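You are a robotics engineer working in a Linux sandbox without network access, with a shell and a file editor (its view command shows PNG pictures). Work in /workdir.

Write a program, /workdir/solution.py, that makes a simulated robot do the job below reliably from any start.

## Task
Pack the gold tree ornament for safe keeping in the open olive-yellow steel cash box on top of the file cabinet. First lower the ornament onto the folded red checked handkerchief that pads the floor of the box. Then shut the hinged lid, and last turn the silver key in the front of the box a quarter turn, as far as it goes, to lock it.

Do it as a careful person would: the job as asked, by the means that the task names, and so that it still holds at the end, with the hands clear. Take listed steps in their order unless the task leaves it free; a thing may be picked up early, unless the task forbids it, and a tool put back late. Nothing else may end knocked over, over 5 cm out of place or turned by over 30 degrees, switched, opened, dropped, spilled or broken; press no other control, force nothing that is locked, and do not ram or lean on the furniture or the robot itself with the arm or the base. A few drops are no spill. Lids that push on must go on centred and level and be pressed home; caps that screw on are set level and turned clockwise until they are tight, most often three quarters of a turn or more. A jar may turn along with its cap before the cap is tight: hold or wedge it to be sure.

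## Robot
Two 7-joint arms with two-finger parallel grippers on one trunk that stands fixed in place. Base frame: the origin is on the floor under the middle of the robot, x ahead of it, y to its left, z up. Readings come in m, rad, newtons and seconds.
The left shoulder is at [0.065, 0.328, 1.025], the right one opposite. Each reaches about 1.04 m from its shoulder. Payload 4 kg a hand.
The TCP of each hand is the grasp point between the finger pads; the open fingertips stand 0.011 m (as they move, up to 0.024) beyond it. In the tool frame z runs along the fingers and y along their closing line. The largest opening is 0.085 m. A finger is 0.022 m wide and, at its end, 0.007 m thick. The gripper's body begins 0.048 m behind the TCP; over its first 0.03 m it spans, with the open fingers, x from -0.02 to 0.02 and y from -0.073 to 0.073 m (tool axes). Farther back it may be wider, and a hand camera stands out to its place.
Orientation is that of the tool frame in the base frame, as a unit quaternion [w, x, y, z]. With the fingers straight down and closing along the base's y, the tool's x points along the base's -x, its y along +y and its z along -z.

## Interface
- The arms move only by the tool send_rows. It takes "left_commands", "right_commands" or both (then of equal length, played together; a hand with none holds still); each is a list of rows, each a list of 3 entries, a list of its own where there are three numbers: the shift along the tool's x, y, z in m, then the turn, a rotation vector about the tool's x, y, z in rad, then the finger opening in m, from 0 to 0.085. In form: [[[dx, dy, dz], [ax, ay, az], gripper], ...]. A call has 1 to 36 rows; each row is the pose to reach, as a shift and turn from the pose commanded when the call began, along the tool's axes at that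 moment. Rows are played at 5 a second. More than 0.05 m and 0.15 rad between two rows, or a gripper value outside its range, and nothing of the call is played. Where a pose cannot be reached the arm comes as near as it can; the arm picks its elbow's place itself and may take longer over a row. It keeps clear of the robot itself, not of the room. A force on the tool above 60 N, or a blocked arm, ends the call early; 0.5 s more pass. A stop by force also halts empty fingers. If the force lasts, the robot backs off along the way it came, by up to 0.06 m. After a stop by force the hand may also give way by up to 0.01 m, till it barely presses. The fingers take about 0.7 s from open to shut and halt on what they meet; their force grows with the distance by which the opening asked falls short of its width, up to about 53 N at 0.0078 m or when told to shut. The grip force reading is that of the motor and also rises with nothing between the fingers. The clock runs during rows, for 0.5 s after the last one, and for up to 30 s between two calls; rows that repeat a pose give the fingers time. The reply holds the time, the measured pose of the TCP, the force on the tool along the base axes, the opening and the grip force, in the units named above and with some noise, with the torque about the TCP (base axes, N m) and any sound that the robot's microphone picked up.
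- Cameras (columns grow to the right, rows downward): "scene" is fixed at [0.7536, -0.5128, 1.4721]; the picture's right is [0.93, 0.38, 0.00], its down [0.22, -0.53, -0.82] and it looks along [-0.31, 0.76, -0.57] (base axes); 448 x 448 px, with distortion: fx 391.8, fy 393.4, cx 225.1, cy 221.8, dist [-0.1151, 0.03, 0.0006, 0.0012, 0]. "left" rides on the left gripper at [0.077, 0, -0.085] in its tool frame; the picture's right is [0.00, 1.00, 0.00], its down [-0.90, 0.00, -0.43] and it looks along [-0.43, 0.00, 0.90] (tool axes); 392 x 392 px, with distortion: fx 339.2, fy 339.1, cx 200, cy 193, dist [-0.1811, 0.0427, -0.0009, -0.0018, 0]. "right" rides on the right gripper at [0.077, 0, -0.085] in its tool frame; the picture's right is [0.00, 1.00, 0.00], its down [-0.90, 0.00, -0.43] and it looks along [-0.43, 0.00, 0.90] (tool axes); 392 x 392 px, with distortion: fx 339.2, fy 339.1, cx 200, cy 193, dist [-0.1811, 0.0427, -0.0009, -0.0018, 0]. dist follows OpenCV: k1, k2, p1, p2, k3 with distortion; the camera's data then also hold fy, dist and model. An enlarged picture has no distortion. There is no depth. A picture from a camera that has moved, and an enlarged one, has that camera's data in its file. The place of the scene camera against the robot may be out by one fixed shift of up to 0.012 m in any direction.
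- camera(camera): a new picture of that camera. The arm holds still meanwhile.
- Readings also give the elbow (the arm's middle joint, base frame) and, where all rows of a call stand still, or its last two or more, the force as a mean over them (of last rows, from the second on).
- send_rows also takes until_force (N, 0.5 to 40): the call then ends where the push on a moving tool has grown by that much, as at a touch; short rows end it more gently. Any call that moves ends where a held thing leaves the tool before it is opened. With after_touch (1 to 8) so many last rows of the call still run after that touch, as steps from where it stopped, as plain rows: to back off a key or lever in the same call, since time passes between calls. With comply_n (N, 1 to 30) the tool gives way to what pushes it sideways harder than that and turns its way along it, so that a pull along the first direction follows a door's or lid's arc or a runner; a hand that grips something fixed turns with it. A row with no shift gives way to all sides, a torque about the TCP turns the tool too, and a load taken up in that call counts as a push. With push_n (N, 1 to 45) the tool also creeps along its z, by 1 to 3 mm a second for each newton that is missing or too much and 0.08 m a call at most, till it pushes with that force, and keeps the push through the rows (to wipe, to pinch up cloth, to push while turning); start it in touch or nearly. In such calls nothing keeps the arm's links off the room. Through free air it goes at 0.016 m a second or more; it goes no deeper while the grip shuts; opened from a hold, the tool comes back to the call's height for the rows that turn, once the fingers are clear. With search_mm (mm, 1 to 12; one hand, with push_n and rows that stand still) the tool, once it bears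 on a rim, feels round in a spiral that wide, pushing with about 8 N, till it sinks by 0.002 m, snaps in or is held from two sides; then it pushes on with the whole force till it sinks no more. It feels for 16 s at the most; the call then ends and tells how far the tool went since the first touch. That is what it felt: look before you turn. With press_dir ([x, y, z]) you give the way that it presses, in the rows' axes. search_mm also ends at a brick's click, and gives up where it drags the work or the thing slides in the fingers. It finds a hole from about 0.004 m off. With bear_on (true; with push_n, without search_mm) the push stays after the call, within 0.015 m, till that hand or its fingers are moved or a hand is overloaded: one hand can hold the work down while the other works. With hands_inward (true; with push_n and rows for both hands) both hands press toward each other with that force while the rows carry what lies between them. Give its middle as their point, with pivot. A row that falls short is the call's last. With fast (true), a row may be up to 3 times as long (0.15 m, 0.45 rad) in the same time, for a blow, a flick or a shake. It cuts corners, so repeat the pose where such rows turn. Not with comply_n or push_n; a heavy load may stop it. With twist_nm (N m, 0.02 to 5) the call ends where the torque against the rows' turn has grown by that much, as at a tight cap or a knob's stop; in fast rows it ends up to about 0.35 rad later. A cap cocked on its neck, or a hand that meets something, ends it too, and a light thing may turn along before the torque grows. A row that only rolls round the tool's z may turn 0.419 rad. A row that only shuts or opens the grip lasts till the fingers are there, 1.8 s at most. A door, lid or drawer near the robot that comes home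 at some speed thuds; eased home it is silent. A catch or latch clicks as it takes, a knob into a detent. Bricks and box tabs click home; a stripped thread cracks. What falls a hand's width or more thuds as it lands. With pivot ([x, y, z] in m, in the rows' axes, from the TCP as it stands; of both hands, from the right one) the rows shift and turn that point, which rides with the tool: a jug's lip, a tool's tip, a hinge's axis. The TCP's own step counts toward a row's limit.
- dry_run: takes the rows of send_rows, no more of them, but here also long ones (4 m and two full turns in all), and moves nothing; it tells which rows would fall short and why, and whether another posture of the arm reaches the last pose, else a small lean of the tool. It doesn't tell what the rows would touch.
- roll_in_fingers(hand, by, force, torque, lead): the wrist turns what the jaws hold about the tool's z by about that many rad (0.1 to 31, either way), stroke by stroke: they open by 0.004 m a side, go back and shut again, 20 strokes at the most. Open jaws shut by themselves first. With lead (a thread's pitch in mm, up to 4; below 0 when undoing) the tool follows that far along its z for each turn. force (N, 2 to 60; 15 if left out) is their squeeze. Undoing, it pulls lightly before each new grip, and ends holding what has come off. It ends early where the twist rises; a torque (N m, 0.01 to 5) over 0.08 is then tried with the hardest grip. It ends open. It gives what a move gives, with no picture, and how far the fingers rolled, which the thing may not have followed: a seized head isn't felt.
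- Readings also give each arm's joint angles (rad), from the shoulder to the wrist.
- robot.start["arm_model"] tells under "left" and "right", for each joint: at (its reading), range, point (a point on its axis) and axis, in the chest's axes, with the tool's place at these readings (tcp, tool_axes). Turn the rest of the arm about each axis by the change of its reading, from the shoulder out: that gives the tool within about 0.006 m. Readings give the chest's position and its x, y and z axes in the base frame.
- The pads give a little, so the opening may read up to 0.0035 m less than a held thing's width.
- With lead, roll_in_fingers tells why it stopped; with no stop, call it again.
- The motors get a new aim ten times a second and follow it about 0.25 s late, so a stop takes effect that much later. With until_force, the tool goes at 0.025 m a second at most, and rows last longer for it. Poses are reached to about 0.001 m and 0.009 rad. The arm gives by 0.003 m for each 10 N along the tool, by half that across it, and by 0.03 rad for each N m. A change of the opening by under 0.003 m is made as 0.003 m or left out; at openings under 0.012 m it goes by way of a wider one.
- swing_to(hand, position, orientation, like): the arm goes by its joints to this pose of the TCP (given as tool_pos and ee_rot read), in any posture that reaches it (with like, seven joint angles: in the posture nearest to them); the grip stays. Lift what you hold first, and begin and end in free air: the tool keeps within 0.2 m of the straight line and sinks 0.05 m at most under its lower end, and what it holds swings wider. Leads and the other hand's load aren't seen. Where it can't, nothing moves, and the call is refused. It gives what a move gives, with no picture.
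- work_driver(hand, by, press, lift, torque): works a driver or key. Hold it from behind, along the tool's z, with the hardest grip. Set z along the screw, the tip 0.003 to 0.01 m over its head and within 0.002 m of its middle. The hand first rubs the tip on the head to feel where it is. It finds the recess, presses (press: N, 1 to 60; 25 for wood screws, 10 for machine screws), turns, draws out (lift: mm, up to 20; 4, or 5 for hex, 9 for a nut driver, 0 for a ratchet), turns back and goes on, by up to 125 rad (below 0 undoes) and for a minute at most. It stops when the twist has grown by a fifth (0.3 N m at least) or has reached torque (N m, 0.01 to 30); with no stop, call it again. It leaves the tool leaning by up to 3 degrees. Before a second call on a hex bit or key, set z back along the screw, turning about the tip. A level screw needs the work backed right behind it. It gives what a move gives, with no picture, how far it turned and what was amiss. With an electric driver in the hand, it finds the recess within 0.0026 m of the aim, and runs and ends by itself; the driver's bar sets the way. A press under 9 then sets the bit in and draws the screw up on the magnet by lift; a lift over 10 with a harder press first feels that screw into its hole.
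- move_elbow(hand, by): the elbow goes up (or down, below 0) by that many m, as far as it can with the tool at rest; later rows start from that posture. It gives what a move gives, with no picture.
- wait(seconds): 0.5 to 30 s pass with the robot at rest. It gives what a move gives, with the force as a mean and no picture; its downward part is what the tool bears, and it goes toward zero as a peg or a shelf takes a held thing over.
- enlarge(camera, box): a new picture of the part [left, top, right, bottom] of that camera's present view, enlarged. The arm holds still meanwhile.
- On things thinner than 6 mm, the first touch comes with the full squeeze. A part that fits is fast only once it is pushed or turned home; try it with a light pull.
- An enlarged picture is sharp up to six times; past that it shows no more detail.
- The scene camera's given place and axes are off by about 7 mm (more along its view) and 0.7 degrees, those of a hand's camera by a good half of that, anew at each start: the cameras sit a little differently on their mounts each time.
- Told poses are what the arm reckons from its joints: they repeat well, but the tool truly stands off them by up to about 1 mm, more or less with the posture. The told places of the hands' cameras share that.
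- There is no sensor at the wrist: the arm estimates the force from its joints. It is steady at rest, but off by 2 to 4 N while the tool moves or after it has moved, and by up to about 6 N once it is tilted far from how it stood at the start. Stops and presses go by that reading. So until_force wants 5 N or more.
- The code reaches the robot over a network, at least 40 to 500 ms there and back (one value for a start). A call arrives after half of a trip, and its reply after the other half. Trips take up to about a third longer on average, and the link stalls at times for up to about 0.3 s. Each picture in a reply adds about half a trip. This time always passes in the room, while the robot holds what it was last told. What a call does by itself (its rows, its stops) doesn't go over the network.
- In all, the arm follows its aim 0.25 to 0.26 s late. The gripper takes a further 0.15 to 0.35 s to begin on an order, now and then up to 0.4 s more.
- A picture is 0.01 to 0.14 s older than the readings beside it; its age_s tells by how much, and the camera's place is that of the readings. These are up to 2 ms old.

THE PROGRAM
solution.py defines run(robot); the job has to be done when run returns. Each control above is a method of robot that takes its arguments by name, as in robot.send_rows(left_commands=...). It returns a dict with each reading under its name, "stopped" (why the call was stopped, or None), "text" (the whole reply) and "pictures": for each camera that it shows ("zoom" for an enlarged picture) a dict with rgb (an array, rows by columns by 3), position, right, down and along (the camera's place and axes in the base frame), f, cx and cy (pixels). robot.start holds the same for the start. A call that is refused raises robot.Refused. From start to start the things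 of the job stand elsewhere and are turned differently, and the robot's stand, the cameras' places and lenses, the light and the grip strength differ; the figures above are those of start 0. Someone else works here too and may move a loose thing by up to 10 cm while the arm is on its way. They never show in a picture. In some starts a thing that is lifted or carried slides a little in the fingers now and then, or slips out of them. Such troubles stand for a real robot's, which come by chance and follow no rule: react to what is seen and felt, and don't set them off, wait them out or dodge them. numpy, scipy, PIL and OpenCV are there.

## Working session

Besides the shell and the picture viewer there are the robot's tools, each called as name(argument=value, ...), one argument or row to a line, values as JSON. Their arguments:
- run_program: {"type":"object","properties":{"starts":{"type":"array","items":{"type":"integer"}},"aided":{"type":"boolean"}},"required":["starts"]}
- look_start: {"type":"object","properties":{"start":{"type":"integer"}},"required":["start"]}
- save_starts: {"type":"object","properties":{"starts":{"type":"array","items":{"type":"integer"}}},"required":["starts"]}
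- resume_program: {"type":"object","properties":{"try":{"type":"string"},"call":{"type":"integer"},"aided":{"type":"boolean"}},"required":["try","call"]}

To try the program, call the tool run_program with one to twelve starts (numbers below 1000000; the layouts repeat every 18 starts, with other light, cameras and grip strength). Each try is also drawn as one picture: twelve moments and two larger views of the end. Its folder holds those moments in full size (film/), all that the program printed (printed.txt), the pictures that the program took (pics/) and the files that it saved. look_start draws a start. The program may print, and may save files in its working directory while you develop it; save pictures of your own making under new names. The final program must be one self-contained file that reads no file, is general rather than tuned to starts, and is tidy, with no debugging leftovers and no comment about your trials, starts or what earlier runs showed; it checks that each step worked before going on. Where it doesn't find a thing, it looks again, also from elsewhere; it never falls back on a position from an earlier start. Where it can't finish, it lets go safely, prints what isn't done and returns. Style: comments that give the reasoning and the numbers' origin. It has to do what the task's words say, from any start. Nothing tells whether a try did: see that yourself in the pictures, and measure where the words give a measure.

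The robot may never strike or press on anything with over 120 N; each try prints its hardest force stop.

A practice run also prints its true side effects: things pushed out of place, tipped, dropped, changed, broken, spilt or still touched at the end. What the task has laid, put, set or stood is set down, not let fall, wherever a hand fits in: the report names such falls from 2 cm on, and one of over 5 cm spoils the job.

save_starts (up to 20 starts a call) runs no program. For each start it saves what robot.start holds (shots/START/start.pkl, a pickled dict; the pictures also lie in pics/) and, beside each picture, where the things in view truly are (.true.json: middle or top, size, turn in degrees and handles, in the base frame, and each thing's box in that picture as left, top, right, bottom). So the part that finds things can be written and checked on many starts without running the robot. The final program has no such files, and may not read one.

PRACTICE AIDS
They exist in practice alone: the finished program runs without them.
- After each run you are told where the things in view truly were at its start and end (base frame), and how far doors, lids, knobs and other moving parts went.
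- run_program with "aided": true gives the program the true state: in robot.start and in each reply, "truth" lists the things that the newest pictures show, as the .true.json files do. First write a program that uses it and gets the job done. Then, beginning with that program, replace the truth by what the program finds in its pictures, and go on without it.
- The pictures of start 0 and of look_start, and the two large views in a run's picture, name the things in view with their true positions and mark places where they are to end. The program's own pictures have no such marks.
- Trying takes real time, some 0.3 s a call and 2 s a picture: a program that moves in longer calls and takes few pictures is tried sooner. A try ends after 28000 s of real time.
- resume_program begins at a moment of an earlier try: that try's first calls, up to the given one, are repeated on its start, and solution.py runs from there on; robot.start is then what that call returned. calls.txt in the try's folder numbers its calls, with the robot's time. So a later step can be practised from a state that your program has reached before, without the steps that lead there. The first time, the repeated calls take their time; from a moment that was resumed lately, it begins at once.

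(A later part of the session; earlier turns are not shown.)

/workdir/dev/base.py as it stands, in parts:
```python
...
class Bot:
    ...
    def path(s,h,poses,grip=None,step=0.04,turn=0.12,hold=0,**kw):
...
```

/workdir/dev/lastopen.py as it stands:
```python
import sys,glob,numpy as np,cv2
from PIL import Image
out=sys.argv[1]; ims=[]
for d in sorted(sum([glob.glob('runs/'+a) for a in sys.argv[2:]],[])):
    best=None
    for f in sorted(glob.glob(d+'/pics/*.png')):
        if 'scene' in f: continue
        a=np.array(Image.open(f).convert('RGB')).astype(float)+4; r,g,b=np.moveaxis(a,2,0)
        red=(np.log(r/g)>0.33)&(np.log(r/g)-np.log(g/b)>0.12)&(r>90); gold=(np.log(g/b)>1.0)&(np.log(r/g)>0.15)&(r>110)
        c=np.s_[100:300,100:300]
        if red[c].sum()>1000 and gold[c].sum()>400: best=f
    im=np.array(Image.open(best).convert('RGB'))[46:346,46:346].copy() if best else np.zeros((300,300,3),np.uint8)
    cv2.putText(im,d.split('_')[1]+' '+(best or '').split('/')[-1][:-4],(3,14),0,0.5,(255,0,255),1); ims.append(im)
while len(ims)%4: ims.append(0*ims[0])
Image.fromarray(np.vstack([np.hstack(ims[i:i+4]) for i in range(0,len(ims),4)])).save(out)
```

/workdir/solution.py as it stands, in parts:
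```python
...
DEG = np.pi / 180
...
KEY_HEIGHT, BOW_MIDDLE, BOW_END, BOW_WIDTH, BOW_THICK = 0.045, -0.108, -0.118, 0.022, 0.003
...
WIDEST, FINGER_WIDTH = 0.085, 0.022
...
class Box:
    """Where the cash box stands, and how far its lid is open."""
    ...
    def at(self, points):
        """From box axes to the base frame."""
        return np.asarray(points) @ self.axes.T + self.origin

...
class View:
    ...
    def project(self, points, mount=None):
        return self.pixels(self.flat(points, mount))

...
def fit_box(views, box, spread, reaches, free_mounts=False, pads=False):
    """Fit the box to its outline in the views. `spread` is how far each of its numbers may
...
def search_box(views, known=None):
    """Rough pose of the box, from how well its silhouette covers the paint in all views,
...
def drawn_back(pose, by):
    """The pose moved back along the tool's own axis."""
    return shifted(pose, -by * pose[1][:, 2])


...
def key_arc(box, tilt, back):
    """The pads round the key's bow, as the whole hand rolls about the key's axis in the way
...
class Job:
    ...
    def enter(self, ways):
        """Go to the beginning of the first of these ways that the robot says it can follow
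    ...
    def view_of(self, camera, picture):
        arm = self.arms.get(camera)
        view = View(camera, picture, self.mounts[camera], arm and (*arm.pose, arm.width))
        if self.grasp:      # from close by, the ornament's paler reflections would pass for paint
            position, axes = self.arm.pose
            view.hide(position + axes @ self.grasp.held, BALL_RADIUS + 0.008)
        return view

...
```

```bash
cd /workdir; sed -n 1,330p src/d_job.py
```

```text
# Openings. The open jaws clear the ornament, the tab and the level bow by 6 mm a side or more.
# The ornament is 0.059 to 0.061 across its facets. The grip rises by up to 7 N for each mm that
# the opening falls short, so the first of its grips squeezes it with 15 to 35 N, and the tab
# gets 20. The later ones, for a narrower hold, go on in about the gripper's least step.
BALL_OPEN, BALL_WIDTH, BALL_GRIPS = 0.072, 0.060, (0.0555, 0.052, 0.0485)
TAB_OPEN, TAB_GRIP = 0.068, 0.047
KEY_OPEN = 0.034
# Heights over the cabinet top. The ornament is carried low, in case it slips.
CARRY = RIM + BALL_RADIUS + 0.015
OVER_LID = 0.38             # the open lid ends at 0.27
APPROACH = 0.10             # from this far back the hand's camera sees the whole ornament
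FELT = 8                    # a touch; the force reading alone wanders by up to 4 N
EASY = 0.35                 # with this much left to every joint, an arm follows its rows well
# Lid angles: one that can be pressed home from above, and what the pictures can't tell from 0.
AJAR, SHUT = 8 * DEG, 3 * DEG
# Tilts of the tool off straight down, the preferred ones first. For the lid they are those at
# the open and at the shut end, within the range where the fingers clear its edge.
LID_TILTS = np.array(list(product((10, 20, 30), (45, 35, 25)))) * DEG
KEY_TILTS = np.array([45, 40, 50, 35, 55, 30]) * DEG
KEY_STROKE = 50 * DEG       # rolled back farther, the hand comes too near the cabinet top


@dataclass(frozen=True)
class Grasp:
    """How the hand holds the ornament: the tool's `tilt` off straight down, its `spin` about
    its own axis, and the ornament's middle in tool axes. Tilt and spin together slant the
    jaws' line, so that one finger can stay above a rim close by."""
    tilt: float
    spin: float
    held: np.ndarray

    def pose(self, ball, azimuth):
        axes = leaning(azimuth, self.tilt) @ turn(self.spin * Z)
        return ball - axes @ self.held, axes

    @property
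    def cost(self):
        """Upright grasps with the ornament deep and central on the pads hold best."""
        return 0.1 * self.tilt + 0.05 * abs(self.spin) + 25 * np.linalg.norm(self.held)


# Places of the ornament's middle in the tool, as (x, z) in mm. The pads span 11 mm each way in
# x and end at z = 19 mm. A full grasp has the ornament's widest part well on them. A nip has
# it at or up to 8 mm past their edge: that is within the rubber's friction, and enough to move
# it out of a corner where no finger fits beside it.
FULL_GRASPS = [(0, 2), (0, 7), (0, 12), (-5, 12), (5, 12)]
NIPS = [(0, 18), (0, 23), (0, 27)] + [
    (side * x, z) for side in (-1, 1) for x, z in ((10, 18), (13, 22), (16, 12), (16, 25))]


def roomy(plans):
    """Whether the best plan has 5 mm of room, twice what the pictures may be off by."""
    return bool(plans) and plans[0][0] > 0.5


def lid_arc(box, tilts, lids):
    """The pads on the two ends of the lid's tab, at these lid angles. The jaws' line is
    parallel to the hinge, so the tab can pivot between them as the lid turns; it does so
    where it passes the pads' edge. That spot is kept in the middle of the fingertips, and
    their corners 2.5 mm off the lid. The tool's tilt goes from the first of `tilts` to the
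    second as the lid shuts."""
    reach = 0.0025 + 0.003 + FINGER_WIDTH / 2 * abs(np.cos(box.lid + tilts[0]))
    poses = []
    for lid in lids:
        pivot = replace(box, lid=lid).on_lid([-LID_LENGTH - reach, 0, TAB_HEIGHT])
        axes = leaning(box.yaw, np.interp(lid, (0, LID_OPEN), tilts[::-1]))
        poses.append(drawn_back((pivot, axes), fingertip(TAB_WIDTH) - 0.003))
    return poses


def key_arc(box, tilt, back):
    """The pads round the key's bow, as the whole hand rolls about the key's axis in the way
    that locks: from `back` short of upright to 2 degrees past it, for the arm's give."""
    bow, poses = box.at([BOW_MIDDLE, 0, KEY_HEIGHT]), []
    for roll in np.linspace(-back, 2 * DEG, 6):
        axes = turn(-roll * box.axes[:, 0]) @ leaning(box.yaw, tilt)
        poses.append(drawn_back((bow, axes), fingertip(0) - 0.008))     # 8 mm up the pads
    return poses


class Job:
    def __init__(self, robot):
        self.robot = robot
        readings = dict(robot.start)
        self.arms = {hand: Arm(robot, hand, readings) for hand in ("left", "right")}
        self.mounts = {camera: np.zeros(6) for camera in ("scene", "left", "right")}
        self.arm = None             # the arm in use
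        self.surveyed = None        # the arm whose camera has surveyed the box
        self.shunned = None         # the arm that last fell short in this step
        self.box = self.tray = None
        self.cloth = None           # the middle of the handkerchief's top, in box axes
        self.ball = None            # where the ornament was last seen
        self.sightings = []         # of the ornament, since it last moved
        self.grasp = None           # how it is held, while it is
        self.picked_at = None       # the pose at which it was gripped

    def log(self, *a):
        pass

    # Moving

    def room(self, spheres, poses):
        """For each pose, the gap between these spheres on the tool and the nearest thing."""
        positions, axes = map(np.array, zip(*poses))
        centres = (positions[:, None] + spheres[:, :3] @ axes.transpose(0, 2, 1)).reshape(-1, 3)
        distance = np.min([t.distance(centres) for t in (self.box, self.tray) if t], axis=0)
        return (distance.reshape(len(poses), -1) - spheres[:, 3]).min(axis=1)

    def route(self, goal):
        """The lowest clear way to a pose: straight, round a side of the lid, or over it."""
        box, here = self.box, self.arm.pose
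        spheres, enough = gripper_spheres(self.arm.opening), 0.025
        if self.grasp:
            spheres, enough = np.vstack([spheres, [*self.grasp.held, BALL_RADIUS]]), 0.014
        routes = [[goal]]
        for height in (CARRY, 0.16, 0.25, OVER_LID):
            up, down = raised(here, box.z + height), raised(goal, box.z + height)
            side = np.sign(box.local(here[0] + goal[0] - box.origin)[1])
            detours = [[(box.at([x, side * (HALF_WIDTH + y), height]), here[1])]
                       for x, y in ((0.04, 0.04), (0.0, 0.07))]
            routes += [[up, *detour, down, goal] for detour in [[], *detours]]
        # Either end may have less room than is enough. Near it, the way may be as tight.
        at_ends = self.room(spheres, [here, goal]) - 0.002
        for widening, route in product((0.15, 0), routes):
            poses = filled([here, *route], 0.01, 0.1)
            from_ends = np.linalg.norm([[p - here[0], p - goal[0]] for p, _ in poses], axis=2)
            needed = (np.minimum(at_ends, 0.75 * at_ends) + widening * from_ends).min(axis=1)
            if np.all(self.room(spheres, poses) >= needed.clip(max=enough)):
                return route
        return None

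    def rise(self, arm):
        """Lift a hand to over the open lid, or as near to that as it gets."""
        with suppress(OutOfReach):
            arm.move([raised(arm.pose, self.box.z + OVER_LID)])

    def unwind(self, *goals):
        """Swing the arm into the plain posture, high over one of the goals or over the box."""
        self.rise(self.arm)
        poses = [raised(pose, self.box.z + OVER_LID)
                 for pose in (*goals, *self.viewpoints(self.box.origin, 0.45, 35))]
        self.arm.swing(sorted(poses, key=lambda pose: self.arm.margin([pose]) < 0.2))

    def enter(self, ways):
        """Go to the beginning of the first of these ways that the robot says it can follow
        to the end, and return that way's index. An empty hand unwinds its arm before it
        makes do with any but the first."""
        for fresh in (False, True) if ways else ():
            if fresh:
                self.log("fresh posture")
                self.unwind(ways[0][0])
            for index, way in enumerate(ways if fresh or self.grasp else ways[:1]):
                route = self.route(way[0])
                if route and self.arm.can_follow(route + way[1:]):
                    # The arm follows late; each corner comes twice so that it isn't cut.
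                    self.arm.move([pose for pose in route for _ in range(2)],
                                  speed=0.1 if self.grasp else 0.2)
                    return index
        raise OutOfReach(f"the {self.arm.hand} arm has no clear way there")

    def use(self, rating):
        """Take the best rated arm, unless it has just fallen short; park the other one."""
        idle, self.arm = sorted(self.arms.values(), key=lambda arm: (
            arm is not self.shunned, rating(arm) + 0.1 * (arm is self.surveyed)))
        if self.surveyed is not self.arm:
            self.surveyed = None
            self.rise(idle)
            side = np.sign(idle.shoulder[1])
            idle.swing([(idle.shoulder + [0.24, 0.08 * side, 0.17], leaning(0.3 * side, 0.1))])
            self.survey()
            self.surveyed = self.arm

    def reach(self, pose, what):
        """Go the last stretch slowly, so that a touch stops the hand before it does harm."""
        if self.arm.move([pose], speed=0.04, until_force=FELT):
            raise Trouble(f"the hand met something on its way to {what}")

    def facing(self, point):
        return heading(point - self.arm.shoulder)

    # Looking

    def view_of(self, camera, picture):
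        arm = self.arms.get(camera)
        view = View(camera, picture, self.mounts[camera], arm and (*arm.pose, arm.width))
        if self.grasp:      # from close by, the ornament's paler reflections would pass for paint
            position, axes = self.arm.pose
            view.hide(position + axes @ self.grasp.held, BALL_RADIUS + 0.008)
        return view

    def look(self, camera=None):
        camera = camera or self.arm.hand
        return self.view_of(camera, self.robot.camera(camera=camera)["pictures"][camera])

    def viewpoints(self, target, distance, tilt, spin=0):
        """Up to three easy poses that aim the hand's camera at the target. The tool leans
        away from the shoulder by about `tilt` degrees. A `spin` about the tool's axis takes
        the camera round to one side, while the arm stays in its plain posture."""
        poses, changes = [], product(range(-45, 46, 15), range(-40, 21, 5))
        for aside, lower in sorted(changes, key=lambda change: np.hypot(*change)):
            axes = leaning(self.facing(target) + aside * DEG, (tilt + lower) * DEG)
            axes = axes @ turn(spin * DEG * Z)
            sight = (axes @ turn(-CAMERA_PITCH * Y))[:, 2]
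            pose = target - distance * sight - axes @ CAMERA_AT, axes
            if self.room(gripper_spheres(WIDEST), [pose]) > 0.035 and self.arm.margin([pose]) > 0.3:
                poses.append(pose)
            if len(poses) == 3:
                break
        return poses

    def look_at(self, *aim):
        self.arm.opening = WIDEST       # keeps the fingers at the picture's edges
        self.enter([[pose] for pose in self.viewpoints(*aim)])
        return self.look()

    def find_box(self):
        """Find the box in the first pictures, or else with the hands looking round."""
        views = [self.view_of(*item) for item in self.robot.start["pictures"].items()]
        for azimuth in (None, 0, 50, -50):
            if azimuth is not None:
                for arm in self.arms.values():
                    with suppress(OutOfReach):
                        arm.swing([(arm.shoulder + [0.35, 0, 0.25], leaning(azimuth * DEG, 1.0))])
                views = [self.look(camera) for camera in self.mounts]
            if box := search_box(views):
                box, shares = fit_box(views, box, [0.03, 0.03, 0.03, 0.2, 0.2], (10, 5, 3), True)
                if sorted(shares)[-2] > 0.35:       # two cameras agree on it
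                    self.box = box
                    self.log("start", shares)
                    for view in views:
                        self.glimpse_ornament(view)
                    return
            for mount in self.mounts.values():
                mount[:] = 0
        raise Trouble("the box isn't in sight")

    def survey(self):
        """Look at the box from three sides, and fit it together with the cameras' mounts.
        That brings the error from up to 10 mm down to about 2 mm."""
        self.unwind()
        views = [self.look_at(self.box.at([0.03, 0, 0.09]), 0.42, tilt, spin)
                 for tilt, spin in ((30, -65), (50, 0), (30, 65))]
        align_to_pads(views)
        views.append(self.look("scene"))
        for anew in (False, True):
            box = search_box(views, self.box) if anew else self.box
            if box:
                box, shares = fit_box(views, box, [0.02, 0.02, 0.02, 0.1, 0.1], (14, 7, 4, 3),
                                      free_mounts=True, pads=True)
                self.log("shares", shares, max(stray_paint(v, box) for v in views))
                if np.median(shares) > 0.45 and covers_paint(views, box):
                    self.box = box
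                    self.log("survey", self.mounts[self.arm.hand])
                    return self.follow_cloth(views)
        raise Trouble("the box isn't where it was, or it moved while being looked at")

    def follow_box(self, views):
        """Bring the box's pose up to date, searching anew if it has moved far."""
        for anew in (False, True):
            box = search_box(views, self.box) if anew else self.box
            if box:
                box, shares = fit_box(views, box, [0.004, 0.004, 0.0005, 0.02, 0.05], (8, 4, 3))
                self.log("shares", shares, max(stray_paint(v, box) for v in views))
                if max(shares) > 0.3 and covers_paint(views, box):
                    self.box = box
                    self.log("refit")
                    return self.follow_cloth(views)
        self.surveyed = None
        raise Trouble("the box isn't where it was")

    def face_box(self, depth=0.0, height=RIM):
        """Look at the box from close by and bring its pose up to date. Returns the view."""
        view = self.look_at(self.box.at([depth, 0, height]), 0.36, 40)
        self.follow_box([view, self.look("scene")])
        return view

    def follow_cloth(self, views):
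        found = [c for view in views if (c := find_cloth(view, self.box)) is not None]
        if found:
            self.cloth = np.mean(found, axis=0)

    def sight_ornament(self, view):
        """The camera's position and the ornament's middle as seen from there, or None."""
        middle = find_ornament(view, self.box)
        self.log("ball", middle)
        return None if middle is None else (view.pose()[0], middle)

    def glimpse_ornament(self, view):
        """Note the ornament's rough place, if it shows. From afar its height tells the range
        better than its size does."""
        middle = find_ornament(view, self.box)
        if middle is not None:
            height = self.box.z + TRAY_FLOOR + BALL_RADIUS
            self.ball = view.on_level(view.project(middle), height)[0]
        return middle is not None

    # Packing the ornament

    def in_box(self, point):
        return np.all(np.abs(self.box.local(point)[:2]) < (HALF_DEPTH, HALF_WIDTH))

    def locate_ornament(self):
        """Seek the ornament where it was last seen, in the box and round the box; then look
        at it and at its tray from two sides at least."""
        self.glimpse_ornament(self.look("scene"))
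        places = [] if self.ball is None else [self.ball]
        places += [self.box.at([x, y, BALL_RADIUS]) for x, y in (
            (0, 0), (0.1, -0.25), (0.1, 0.25), (0.3, 0), (-0.2, 0))]
        self.use(lambda arm: -np.linalg.norm(places[0] - arm.shoulder))
        for place in places:
            with suppress(OutOfReach):
                views = [self.look_at(place, 0.33, 40)]
                if self.glimpse_ornament(views[0]):
                    break
        else:
            raise Trouble("the ornament isn't in sight")
        for spin in (65, -65):
            views.append(self.look_at(self.ball, 0.30, 30, spin))
            self.sightings = [s for view in views if (s := self.sight_ornament(view))]
            tray = None if self.in_box(self.ball) else find_tray(views, self.box, self.ball)
            if len(self.sightings) > 1 and (tray or self.in_box(self.ball)):
                break
        self.follow_box([*views, self.look("scene")])
        self.tray = tray or self.tray
        self.ball = fused(self.sightings)
        self.check_still()
        self.log("tray", tray)
        self.log("ball", self.ball)

    def check_still(self):
```

```bash
cd /workdir; cmp solution.py dev/final_v1.py && echo same; cat > /tmp/peek.py <<'E'


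def run(robot):
    job = Job(robot)
    job.box = Box(0.458, 0.122, 0.733, 0.0, 0.0)
    views = [job.view_of(c, robot.camera(camera=c)["pictures"][c]) for c in ("scene", "right")]
    box = search_box(views)
    box, shares = fit_box(views, box, [0.03, 0.03, 0.03, 0.2, 0.2], (10, 5, 3), True)
    print(box, shares)
    job.box = box
    job.arm = job.arms["right"]
    job.arm.opening = WIDEST
    for tilt in (60, 55, 50, 45):
        try:
            pose = drawn_back(key_arc(box, tilt * DEG, 0)[0], 0.10)
            job.enter([[pose]])
            break
        except Trouble as t:
            print(tilt, t)
    r = robot.camera(camera="right")
    v = job.view_of("right", r["pictures"]["right"])
    u, w = v.project(box.at([BOW_MIDDLE, 0, KEY_HEIGHT]))[0]
    print(u, w)
    robot.enlarge(camera="right", box=[int(u - 50), int(w - 50), int(u + 50), int(w + 50)])
E
cat dev/final_v1.py /tmp/peek.py > solution.py
```

```text
same
```

resume_program(
  try="029_start36002",
  call=109,
)

```text
start 36002: the program ran to its end; ended at 197 s after 20 calls; force stops 0; side effects: none; picture: runs/030_start36002/film.png
truly, at the start (base frame, m): tree ornament middle [0.684, 0.048, 0.77], turned -135.0 degrees; folded handkerchief middle [0.457, 0.118, 0.741], turned -135.0 degrees; cash box lid middle [0.553, 0.214, 0.886], turned to 105.0 degrees (shut 0.0, open 105.0); cash box key middle [0.386, 0.047, 0.778], turned to 90.0 degrees (shut 0.0, open 90.0); cash box middle [0.457, 0.118, 0.768], turned -45.0 degrees
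truly, at the end (base frame, m): folded handkerchief middle [0.458, 0.122, 0.741], turned -135.0 degrees; cash box lid middle [0.457, 0.121, 0.826], turned to -0.0 degrees (shut 0.0, open 105.0); cash box key middle [0.386, 0.051, 0.778], turned to 0.0 degrees (shut 0.0, open 90.0); cash box middle [0.458, 0.122, 0.768], turned -45.0 degrees; writing pad middle [0.658, 0.003, 0.735], turned -45.0 degrees; clear tray middle [0.684, 0.048, 0.757], turned -45.0 degrees
truly, parts that move: cash box lid turns from 0 (shut) to 105 (open) degrees: 105 at the start, -0 to 105 on the way, -0 at the end; cash box key turns from 0 (shut) to 90 (open) degrees: 90 at the start, -0 to 90 on the way, 0 at the end
Box(x=np.float64(0.5011765003516415), y=np.float64(0.07101804661482743), z=np.float64(0.6436443578158523), yaw=np.float64(2.36665933809932), lid=np.float64(1.9775196991734245)) [np.float64(0.22123893805309736), np.float64(0.4644808743169399)]
60 the right arm has no clear way there
55 the right arm has no clear way there
50 the right arm has no clear way there
45 the right arm has no clear way there
282.8853135109018 186.53141214580833
```

```bash
cd /workdir; cp dev/final_v1.py solution.py; ls runs/030_start36002/pics | tail -8; python3 dev/lastopen.py /tmp/lo28.png '028*'; python3 dev/lastopen.py /tmp/lo29.png '029*'; sed -n '/^def search_box/,/^def /p' src/b_vision.py
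```

```text
134_scene.json
134_scene.png
135_right.json
135_right.png
153_right.json
153_right.png
154_zoom.json
154_zoom.png
def search_box(views, known=None):
    """Rough pose of the box, from how well its silhouette covers the paint in all views,
    or None. A `known` box gives the height, so that one view is enough."""
    size, scale = 112, 70.0     # small pinhole pictures that hold each camera's whole field
    seen, centres = [], []
    for view in views:
        patches = blobs(view.paint(), 400)
        if patches:
            pixels = pinhole_pixels(view, size, scale)
            paint = sample(np.any(patches, axis=0).astype(float), pixels) > 0.5
            seen.append((view, paint, (sample(view.bright, pixels) > 70) & ~paint))
            centres.append((view, pixels_of(patches[0]).mean(axis=0)))
    if len(seen) < (1 if known else 2):
        return None

    def overlap(numbers):
        both, either = 0, 1
        for view, paint, other in seen:
            shape = silhouette(view, Box(*numbers), size, scale)
            both += np.count_nonzero(paint & shape)
            either += np.count_nonzero(paint | (other & shape))
        return both / either * (0 <= numbers[4] <= LID_OPEN + 10 * DEG)

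    def climb(numbers, strides):
        moves = np.diag([1, 1, 0 if known else 1, 6, 4])    # metres and radians alike
        moves = [sign * m for m in moves if m.any() for sign in (1, -1)]
        best = overlap(numbers)
        for stride in strides:
            for _ in range(25):
                before = best
                for move in moves:
                    score = overlap(numbers + stride * move)
                    if score > best:
                        best, numbers = score, numbers + stride * move
                if best == before:
                    break
        return best, numbers

    if known:
        middle = np.mean([view.on_level(c, known.z + RIM)[0] for view, c in centres], axis=0)
        turns = product(known.yaw + np.array([-30, 0, 30]) * DEG, (0, LID_OPEN / 2, LID_OPEN))
    else:   # the point nearest to the rays through the middle of the paint
        across = [np.eye(3) - np.outer(*view.rays(c)[[0, 0]]) for view, c in centres]
        middle = np.linalg.lstsq(sum(across), sum(
            a @ view.pose()[0] for a, (view, _) in zip(across, centres)), rcond=None)[0]
        turns = product(np.arange(-180, 180, 30) * DEG, [LID_OPEN])
    tries = [climb(np.array([*(middle - RIM * Z), *angles]), (0.04, 0.02)) for angles in turns]
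    tries = [climb(numbers, (0.01, 0.005, 0.0025))
             for _, numbers in sorted(tries, key=lambda t: -t[0])[:3]]
    return Box(*max(tries, key=lambda t: t[0])[1])


def fit_ball(view, patch):
```

View /workdir/runs/030_start36002/film.png

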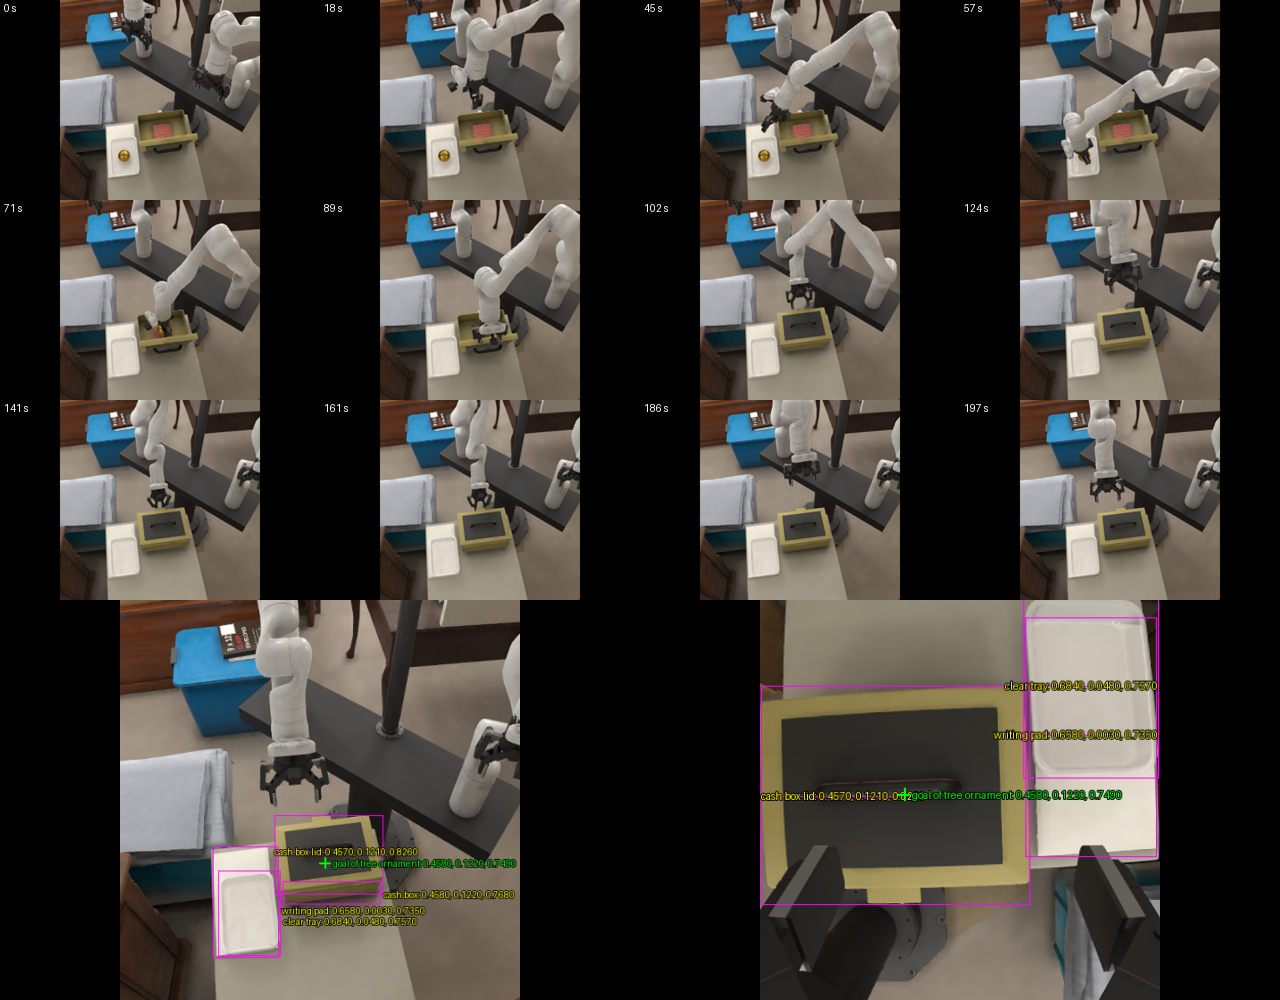

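View /tmp/lo28.png

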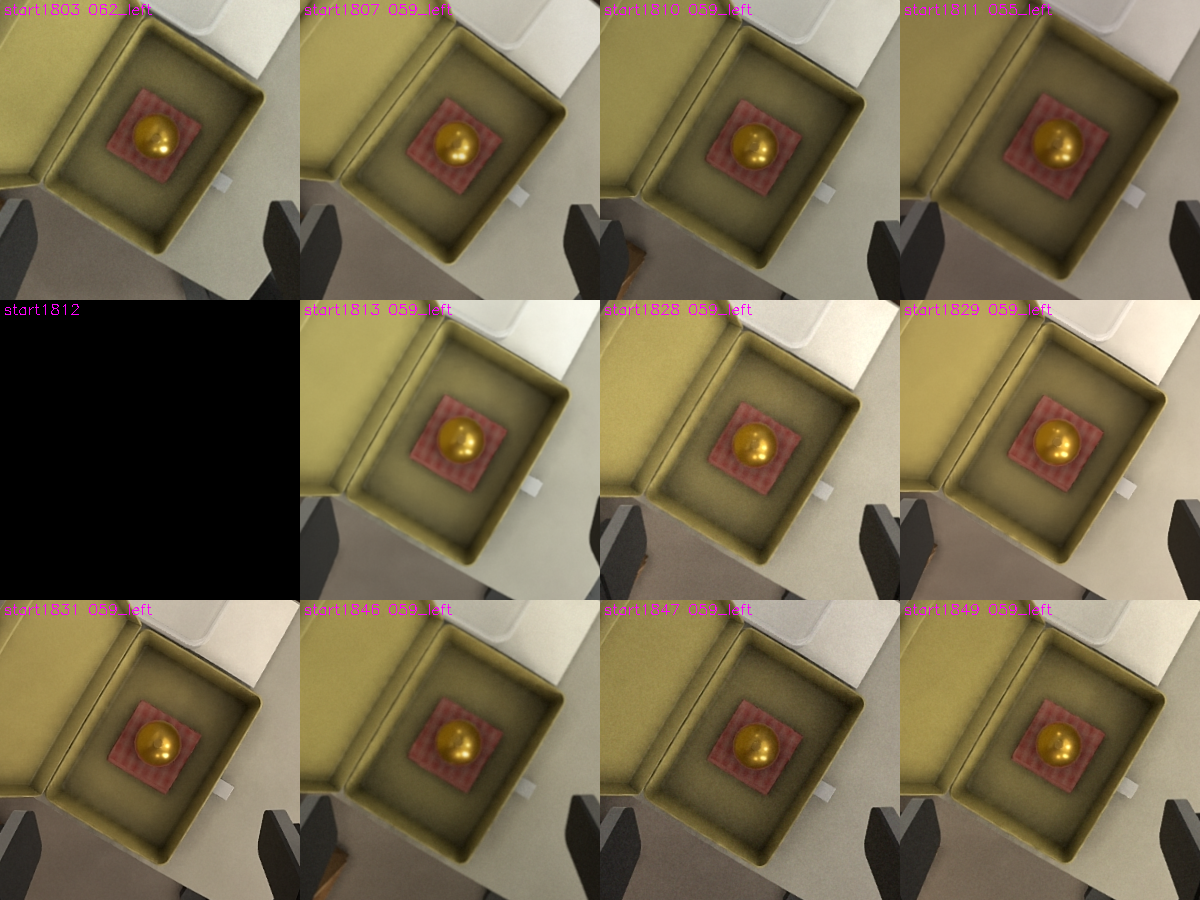

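View /tmp/lo29.png

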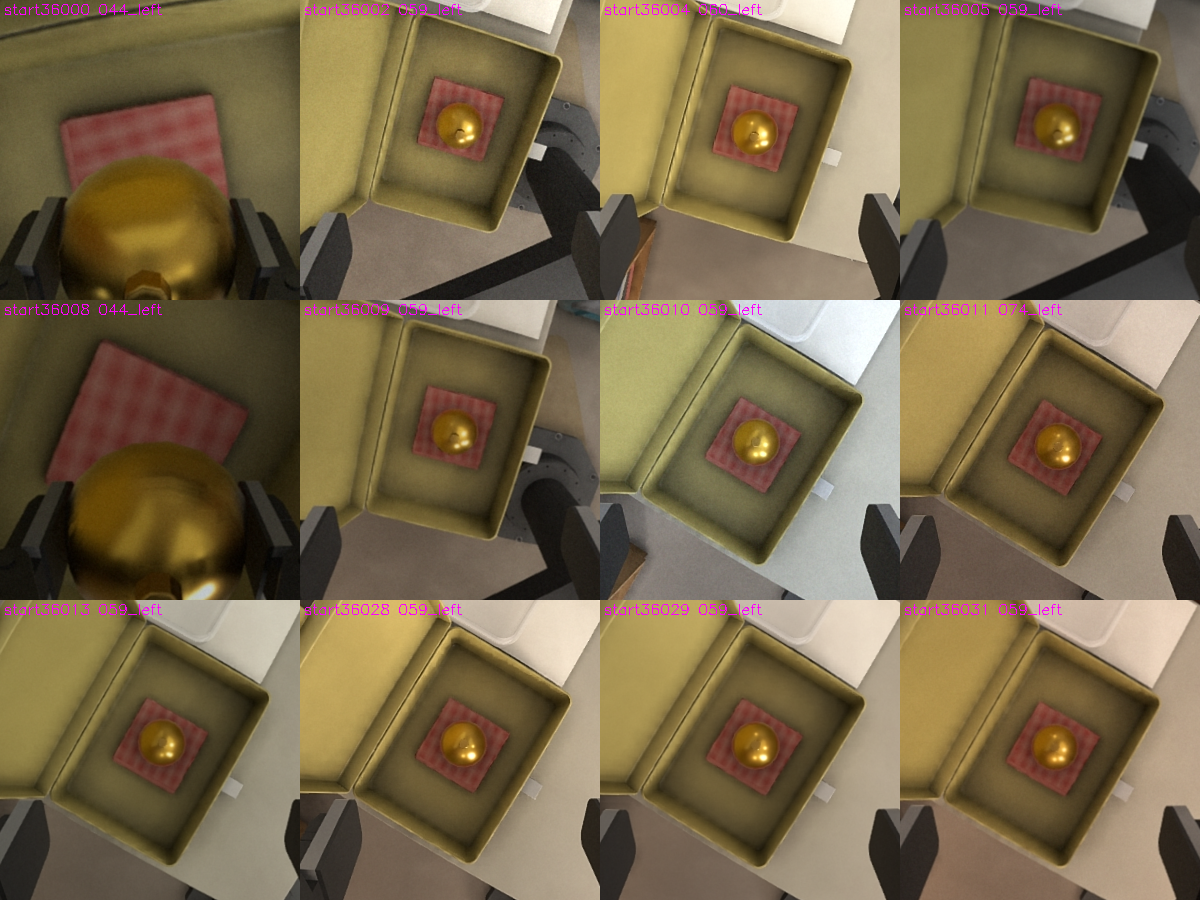

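```bash
cd /workdir; python3 - <<'E'
from PIL import Image, ImageDraw
import glob, os
runs=['028_start1812','029_start36000','029_start36008']
W=300
im=Image.new('RGB',(W*5,W*3))
for r,run in enumerate(runs):
    ps=[p for p in sorted(glob.glob(f'runs/{run}/pics/*.png')) if 'scene' not in p and int(os.path.basename(p)[:3])>=44][:5]
    for i,p in enumerate(ps):
        t=Image.open(p).convert('RGB').resize((W,W)); ImageDraw.Draw(t).text((3,3),run[4:]+' '+os.path.basename(p),fill=(255,0,255))
        im.paste(t,(i*W,r*W))
im.save('/tmp/k.png')
E
cat runs/028*/printed.txt runs/029*/printed.txt | sort | uniq -c
```

```text
     24 Done: the ornament is packed, and the box is shut and locked.
      1 pack: the ornament has moved
```

View /tmp/k.png

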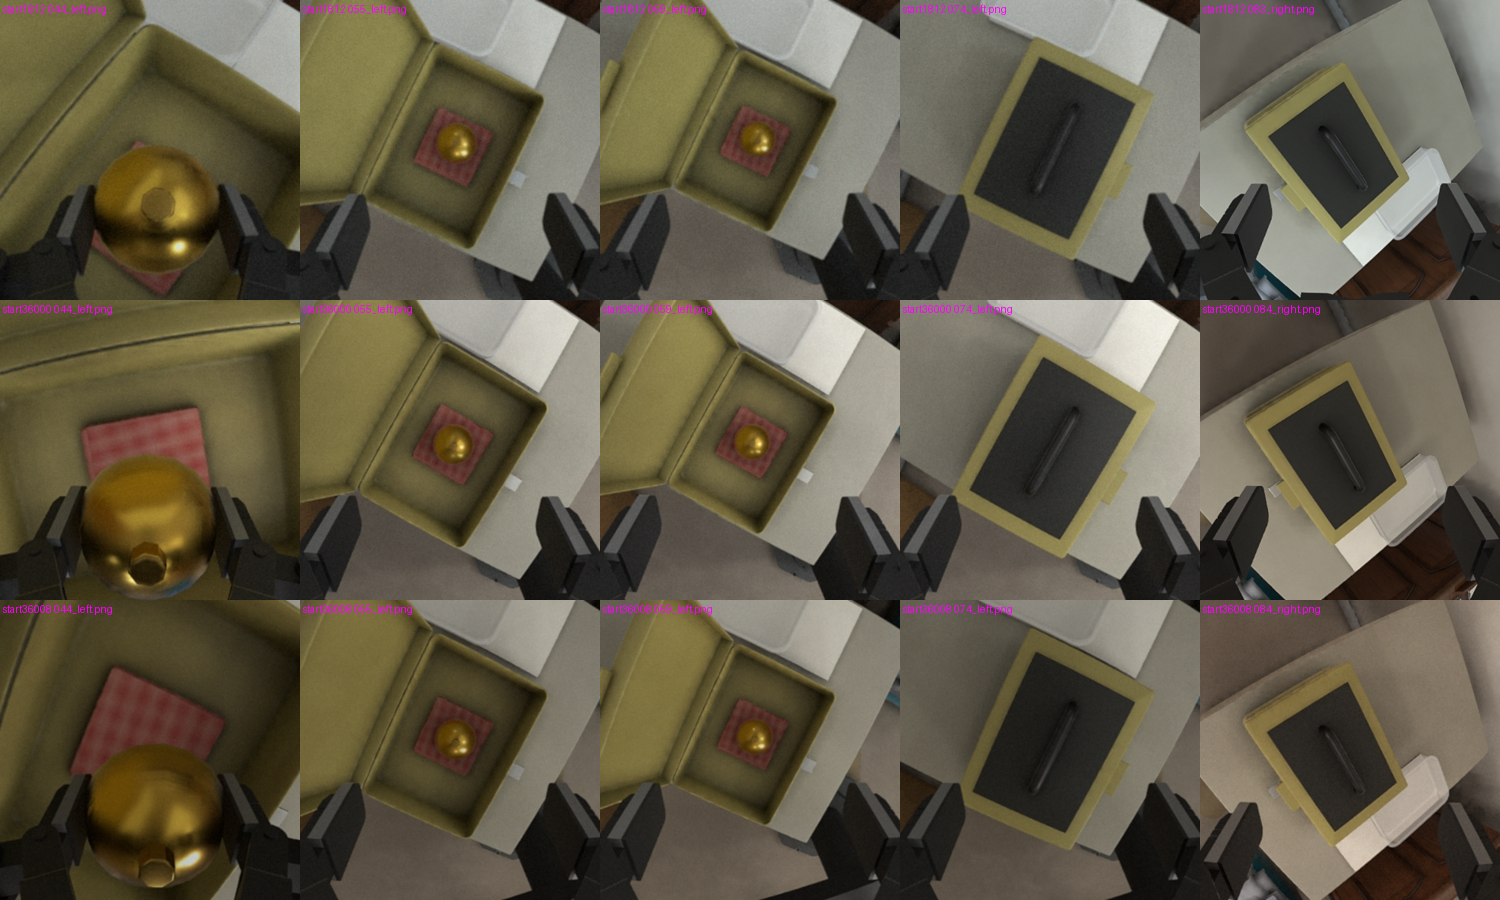

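```bash
cd /workdir; cmp solution.py dev/final_v1.py && echo "final file in place"; grep -nE "open\(|pickle|truth|\.log\(|imwrite|\.save\(" solution.py; grep -niE "trial|earlier run|practice|layout" solution.py; python3 -m pyflakes solution.py 2>&1 | head; wc -l solution.py
```

```text
final file in place
209:        self.redness = np.log(red / self.bright)
210:        self.yellowness = np.log(self.bright / self.blue)
367:    view, lightest = views[0], np.log(np.max([v.bright for v in views], axis=0))
592:        slopes = lines(sample(np.log(view.bright), pixels))
python3.13: No module named pyflakes
1445 solution.py
```

run_program(
  starts=[54001,54002,54003,54005,54006,54009,54012,54014,54015,54016,54017,54020],
)

```text
start 54001: the program ran to its end; ended at 186 s after 109 calls; force stops 0; side effects: none; picture: runs/031_start54001/film.png
truly, at the start (base frame, m): tree ornament middle [0.733, 0.096, 0.77], turned -135.0 degrees; folded handkerchief middle [0.506, 0.167, 0.741], turned -135.0 degrees; cash box lid middle [0.602, 0.263, 0.886], turned to 105.0 degrees (shut 0.0, open 105.0); cash box key middle [0.435, 0.095, 0.778], turned to 90.0 degrees (shut 0.0, open 90.0)
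truly, at the end (base frame, m): cash box lid middle [0.507, 0.169, 0.826], turned to -0.0 degrees (shut 0.0, open 105.0); cash box key middle [0.437, 0.097, 0.778], turned to 0.0 degrees (shut 0.0, open 90.0); cash box middle [0.508, 0.17, 0.768], turned -44.0 degrees
truly, parts that move: cash box lid turns from 0 (shut) to 105 (open) degrees: 105 at the start, 0 to 105 on the way, -0 at the end; cash box key turns from 0 (shut) to 90 (open) degrees: 90 at the start, -0 to 90 on the way, 0 at the end
Done: the ornament is packed, and the box is shut and locked.

start 54002: the program ran to its end; ended at 213 s after 128 calls; force stops 0; side effects: none; picture: runs/031_start54002/film.png
truly, at the start (base frame, m): tree ornament middle [0.684, 0.048, 0.77], turned -135.0 degrees; folded handkerchief middle [0.457, 0.118, 0.741], turned -135.0 degrees; cash box lid middle [0.553, 0.214, 0.886], turned to 105.0 degrees (shut 0.0, open 105.0); cash box key middle [0.386, 0.047, 0.778], turned to 90.0 degrees (shut 0.0, open 90.0); cash box middle [0.457, 0.118, 0.768], turned -45.0 degrees
truly, at the end (base frame, m): cash box lid middle [0.458, 0.119, 0.826], turned to -0.0 degrees (shut 0.0, open 105.0); cash box middle [0.459, 0.12, 0.768], turned -44.0 degrees
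truly, parts that move: cash box lid turns from 0 (shut) to 105 (open) degrees: 105 at the start, -0 to 105 on the way, -0 at the end; cash box key turns from 0 (shut) to 90 (open) degrees: 90 at the start, -0 to 90 on the way, 0 at the end
pack: the ornament has moved
Done: the ornament is packed, and the box is shut and locked.

start 54003: the program ran to its end; ended at 198 s after 109 calls; force stops 0; side effects: none; picture: runs/031_start54003/film.png
truly, at the start (base frame, m): tree ornament middle [0.841, 0.134, 0.77], turned -135.0 degrees; folded handkerchief middle [0.614, 0.204, 0.741], turned -135.0 degrees; cash box lid middle [0.71, 0.3, 0.886], turned to 105.0 degrees (shut 0.0, open 105.0); cash box key middle [0.543, 0.133, 0.778], turned to 90.0 degrees (shut 0.0, open 90.0); cash box middle [0.614, 0.204, 0.768], turned -45.0 degrees
truly, at the end (base frame, m): cash box lid middle [0.613, 0.204, 0.826], turned to -0.0 degrees (shut 0.0, open 105.0); cash box key middle [0.542, 0.134, 0.778], turned to -0.0 degrees (shut 0.0, open 90.0); cash box middle [0.614, 0.205, 0.768], turned -45.0 degrees
truly, parts that move: cash box lid turns from 0 (shut) to 105 (open) degrees: 105 at the start, -0 to 105 on the way, -0 at the end; cash box key turns from 0 (shut) to 90 (open) degrees: 90 at the start, -0 to 90 on the way, -0 at the end
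Done: the ornament is packed, and the box is shut and locked.

start 54005: the program ran to its end; ended at 179 s after 109 calls; force stops 0; side effects: none; picture: runs/031_start54005/film.png
truly, at the start (base frame, m): tree ornament middle [0.67, 0.034, 0.77], turned -135.0 degrees; folded handkerchief middle [0.444, 0.105, 0.741], turned -135.0 degrees; cash box lid middle [0.54, 0.2, 0.886], turned to 105.0 degrees (shut 0.0, open 105.0); cash box key middle [0.372, 0.033, 0.778], turned to 90.0 degrees (shut 0.0, open 90.0); cash box middle [0.444, 0.105, 0.768], turned -45.0 degrees
truly, at the end (base frame, m): cash box lid middle [0.444, 0.105, 0.826], turned to -0.0 degrees (shut 0.0, open 105.0); cash box key middle [0.373, 0.034, 0.778], turned to 0.0 degrees (shut 0.0, open 90.0); cash box middle [0.445, 0.106, 0.768], turned -45.0 degrees
truly, parts that move: cash box lid turns from 0 (shut) to 105 (open) degrees: 105 at the start, -0 to 105 on the way, -0 at the end; cash box key turns from 0 (shut) to 90 (open) degrees: 90 at the start, -0 to 90 on the way, 0 at the end
Done: the ornament is packed, and the box is shut and locked.

start 54006: the program ran to its end; ended at 198 s after 109 calls; force stops 0; side effects: none; picture: runs/031_start54006/film.png
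truly, at the start (base frame, m): tree ornament middle [0.711, 0.075, 0.77], turned -135.0 degrees; folded handkerchief middle [0.485, 0.146, 0.741], turned -135.0 degrees; cash box lid middle [0.581, 0.241, 0.886], turned to 105.0 degrees (shut 0.0, open 105.0); cash box key middle [0.413, 0.074, 0.778], turned to 90.0 degrees (shut 0.0, open 90.0); cash box middle [0.485, 0.146, 0.768], turned -45.0 degrees
truly, at the end (base frame, m): cash box lid middle [0.484, 0.147, 0.826], turned to -0.0 degrees (shut 0.0, open 105.0); cash box key middle [0.414, 0.076, 0.778], turned to 0.0 degrees (shut 0.0, open 90.0); cash box middle [0.485, 0.148, 0.768], turned -45.0 degrees
truly, parts that move: cash box lid turns from 0 (shut) to 105 (open) degrees: 105 at the start, -0 to 105 on the way, -0 at the end; cash box key turns from 0 (shut) to 90 (open) degrees: 90 at the start, -0 to 90 on the way, 0 at the end
Done: the ornament is packed, and the box is shut and locked.

start 54009: the program ran to its end; ended at 180 s after 109 calls; force stops 0; side effects: none; picture: runs/031_start54009/film.png
truly, at the start (base frame, m): tree ornament middle [0.716, 0.009, 0.77], turned -135.0 degrees; folded handkerchief middle [0.49, 0.08, 0.741], turned -135.0 degrees; cash box lid middle [0.586, 0.176, 0.886], turned to 105.0 degrees (shut 0.0, open 105.0); cash box key middle [0.418, 0.008, 0.778], turned to 90.0 degrees (shut 0.0, open 90.0); cash box middle [0.49, 0.08, 0.768], turned -45.0 degrees
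truly, at the end (base frame, m): cash box lid middle [0.491, 0.08, 0.826], turned to -0.0 degrees (shut 0.0, open 105.0); cash box key middle [0.42, 0.009, 0.778], turned to 0.0 degrees (shut 0.0, open 90.0); cash box middle [0.491, 0.081, 0.768], turned -45.0 degrees
truly, parts that move: cash box lid turns from 0 (shut) to 105 (open) degrees: 105 at the start, -0 to 105 on the way, -0 at the end; cash box key turns from 0 (shut) to 90 (open) degrees: 90 at the start, -0 to 90 on the way, 0 at the end
Done: the ornament is packed, and the box is shut and locked.

start 54012: the program ran to its end; ended at 190 s after 109 calls; force stops 0; side effects: none; picture: runs/031_start54012/film.png
truly, at the start (base frame, m): tree ornament middle [0.851, 0.074, 0.77], turned -135.0 degrees; folded handkerchief middle [0.625, 0.144, 0.741], turned -135.0 degrees; cash box lid middle [0.721, 0.24, 0.886], turned to 105.0 degrees (shut 0.0, open 105.0); cash box key middle [0.553, 0.073, 0.778], turned to 90.0 degrees (shut 0.0, open 90.0)
truly, at the end (base frame, m): cash box lid middle [0.625, 0.146, 0.826], turned to -0.0 degrees (shut 0.0, open 105.0); cash box key middle [0.554, 0.075, 0.778], turned to 0.0 degrees (shut 0.0, open 90.0); cash box middle [0.625, 0.147, 0.768], turned -45.0 degrees
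truly, parts that move: cash box lid turns from 0 (shut) to 105 (open) degrees: 105 at the start, -0 to 105 on the way, -0 at the end; cash box key turns from 0 (shut) to 90 (open) degrees: 90 at the start, -0 to 90 on the way, 0 at the end
Done: the ornament is packed, and the box is shut and locked.

start 54014: the program ran to its end; ended at 182 s after 109 calls; force stops 0; side effects: none; picture: runs/031_start54014/film.png
truly, at the start (base frame, m): tree ornament middle [0.755, 0.119, 0.77], turned -135.0 degrees; folded handkerchief middle [0.529, 0.19, 0.741], turned -135.0 degrees; cash box lid middle [0.624, 0.285, 0.886], turned to 105.0 degrees (shut 0.0, open 105.0); cash box key middle [0.457, 0.118, 0.778], turned to 90.0 degrees (shut 0.0, open 90.0)
truly, at the end (base frame, m): cash box lid middle [0.528, 0.191, 0.826], turned to -0.0 degrees (shut 0.0, open 105.0); cash box key middle [0.458, 0.12, 0.778], turned to 0.0 degrees (shut 0.0, open 90.0); cash box middle [0.529, 0.192, 0.768], turned -45.0 degrees
truly, parts that move: cash box lid turns from 0 (shut) to 105 (open) degrees: 105 at the start, -0 to 105 on the way, -0 at the end; cash box key turns from 0 (shut) to 90 (open) degrees: 90 at the start, -0 to 90 on the way, 0 at the end
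Done: the ornament is packed, and the box is shut and locked.

start 54015: the program ran to its end; ended at 184 s after 109 calls; force stops 0; side effects: none; picture: runs/031_start54015/film.png
truly, at the start (base frame, m): tree ornament middle [0.774, 0.067, 0.77], turned -135.0 degrees; folded handkerchief middle [0.547, 0.137, 0.741], turned -135.0 degrees; cash box lid middle [0.643, 0.233, 0.886], turned to 105.0 degrees (shut 0.0, open 105.0); cash box key middle [0.476, 0.066, 0.778], turned to 90.0 degrees (shut 0.0, open 90.0)
truly, at the end (base frame, m): cash box lid middle [0.547, 0.139, 0.826], turned to -0.0 degrees (shut 0.0, open 105.0); cash box key middle [0.476, 0.068, 0.778], turned to 0.0 degrees (shut 0.0, open 90.0); cash box middle [0.548, 0.14, 0.768], turned -45.0 degrees
truly, parts that move: cash box lid turns from 0 (shut) to 105 (open) degrees: 105 at the start, -0 to 105 on the way, -0 at the end; cash box key turns from 0 (shut) to 90 (open) degrees: 90 at the start, -0 to 90 on the way, 0 at the end
Done: the ornament is packed, and the box is shut and locked.

start 54016: the program ran to its end; ended at 185 s after 109 calls; force stops 0; side effects: none; picture: runs/031_start54016/film.png
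truly, at the start (base frame, m): tree ornament middle [0.735, 0.028, 0.77], turned -135.0 degrees; folded handkerchief middle [0.509, 0.099, 0.741], turned -135.0 degrees; cash box lid middle [0.605, 0.195, 0.886], turned to 105.0 degrees (shut 0.0, open 105.0); cash box key middle [0.438, 0.027, 0.778], turned to 90.0 degrees (shut 0.0, open 90.0); cash box middle [0.509, 0.099, 0.768], turned -45.0 degrees
truly, at the end (base frame, m): cash box lid middle [0.507, 0.102, 0.826], turned to -0.0 degrees (shut 0.0, open 105.0); cash box middle [0.508, 0.102, 0.768], turned -46.0 degrees
truly, parts that move: cash box lid turns from 0 (shut) to 105 (open) degrees: 105 at the start, 0 to 105 on the way, -0 at the end; cash box key turns from 0 (shut) to 90 (open) degrees: 90 at the start, -0 to 90 on the way, 0 at the end
Done: the ornament is packed, and the box is shut and locked.

start 54017: the program ran to its end; ended at 210 s after 124 calls; force stops 0; side effects: none; picture: runs/031_start54017/film.png
truly, at the start (base frame, m): tree ornament middle [0.735, 0.028, 0.77], turned -135.0 degrees; folded handkerchief middle [0.509, 0.099, 0.741], turned -135.0 degrees; cash box lid middle [0.605, 0.195, 0.886], turned to 105.0 degrees (shut 0.0, open 105.0); cash box key middle [0.438, 0.027, 0.778], turned to 90.0 degrees (shut 0.0, open 90.0)
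truly, at the end (base frame, m): cash box lid middle [0.509, 0.1, 0.826], turned to -0.0 degrees (shut 0.0, open 105.0); cash box key middle [0.439, 0.029, 0.778], turned to -0.0 degrees (shut 0.0, open 90.0); cash box middle [0.51, 0.101, 0.768], turned -45.0 degrees
truly, parts that move: cash box lid turns from 0 (shut) to 105 (open) degrees: 105 at the start, -0 to 105 on the way, -0 at the end; cash box key turns from 0 (shut) to 90 (open) degrees: 90 at the start, -0 to 90 on the way, -0 at the end
pack: the ornament has moved
Done: the ornament is packed, and the box is shut and locked.

start 54020: the program ran to its end; ended at 205 s after 109 calls; force stops 0; side effects: none; picture: runs/031_start54020/film.png
truly, at the start (base frame, m): tree ornament middle [0.684, 0.048, 0.77], turned -135.0 degrees; folded handkerchief middle [0.457, 0.118, 0.741], turned -135.0 degrees; cash box lid middle [0.553, 0.214, 0.886], turned to 105.0 degrees (shut 0.0, open 105.0); cash box key middle [0.386, 0.047, 0.778], turned to 90.0 degrees (shut 0.0, open 90.0); cash box middle [0.457, 0.118, 0.768], turned -45.0 degrees
truly, at the end (base frame, m): cash box lid middle [0.458, 0.121, 0.826], turned to -0.0 degrees (shut 0.0, open 105.0); cash box key middle [0.387, 0.05, 0.778], turned to 0.0 degrees (shut 0.0, open 90.0); cash box middle [0.459, 0.122, 0.768], turned -45.0 degrees
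truly, parts that move: cash box lid turns from 0 (shut) to 105 (open) degrees: 105 at the start, 0 to 105 on the way, -0 at the end; cash box key turns from 0 (shut) to 90 (open) degrees: 90 at the start, -0 to 90 on the way, 0 at the end
Done: the ornament is packed, and the box is shut and locked.
```

```bash
cd /workdir; python3 - <<'E'
from PIL import Image, ImageDraw
import glob, os, numpy as np
W=300
runs=sorted(glob.glob('runs/031*'))
im=Image.new('RGB',(W*4,W*3))
for r,run in enumerate(runs):
    ps=[p for p in sorted(glob.glob(f'{run}/pics/*_left.png'))]
    p=ps[-2]   # the last look into the open box; the one after it shows the shut lid
    t=Image.open(p).convert('RGB').resize((W,W)); ImageDraw.Draw(t).text((3,3),run[9:]+' '+os.path.basename(p),fill=(255,0,255))
    im.paste(t,((r%4)*W,(r//4)*W))
im.save('/tmp/k.png')
E
cat runs/02[6-9]*/printed.txt runs/031*/printed.txt | sort | uniq -c; cmp solution.py dev/final_v1.py && echo same
```

```text
     60 Done: the ornament is packed, and the box is shut and locked.
      7 pack: the ornament has moved
same
```

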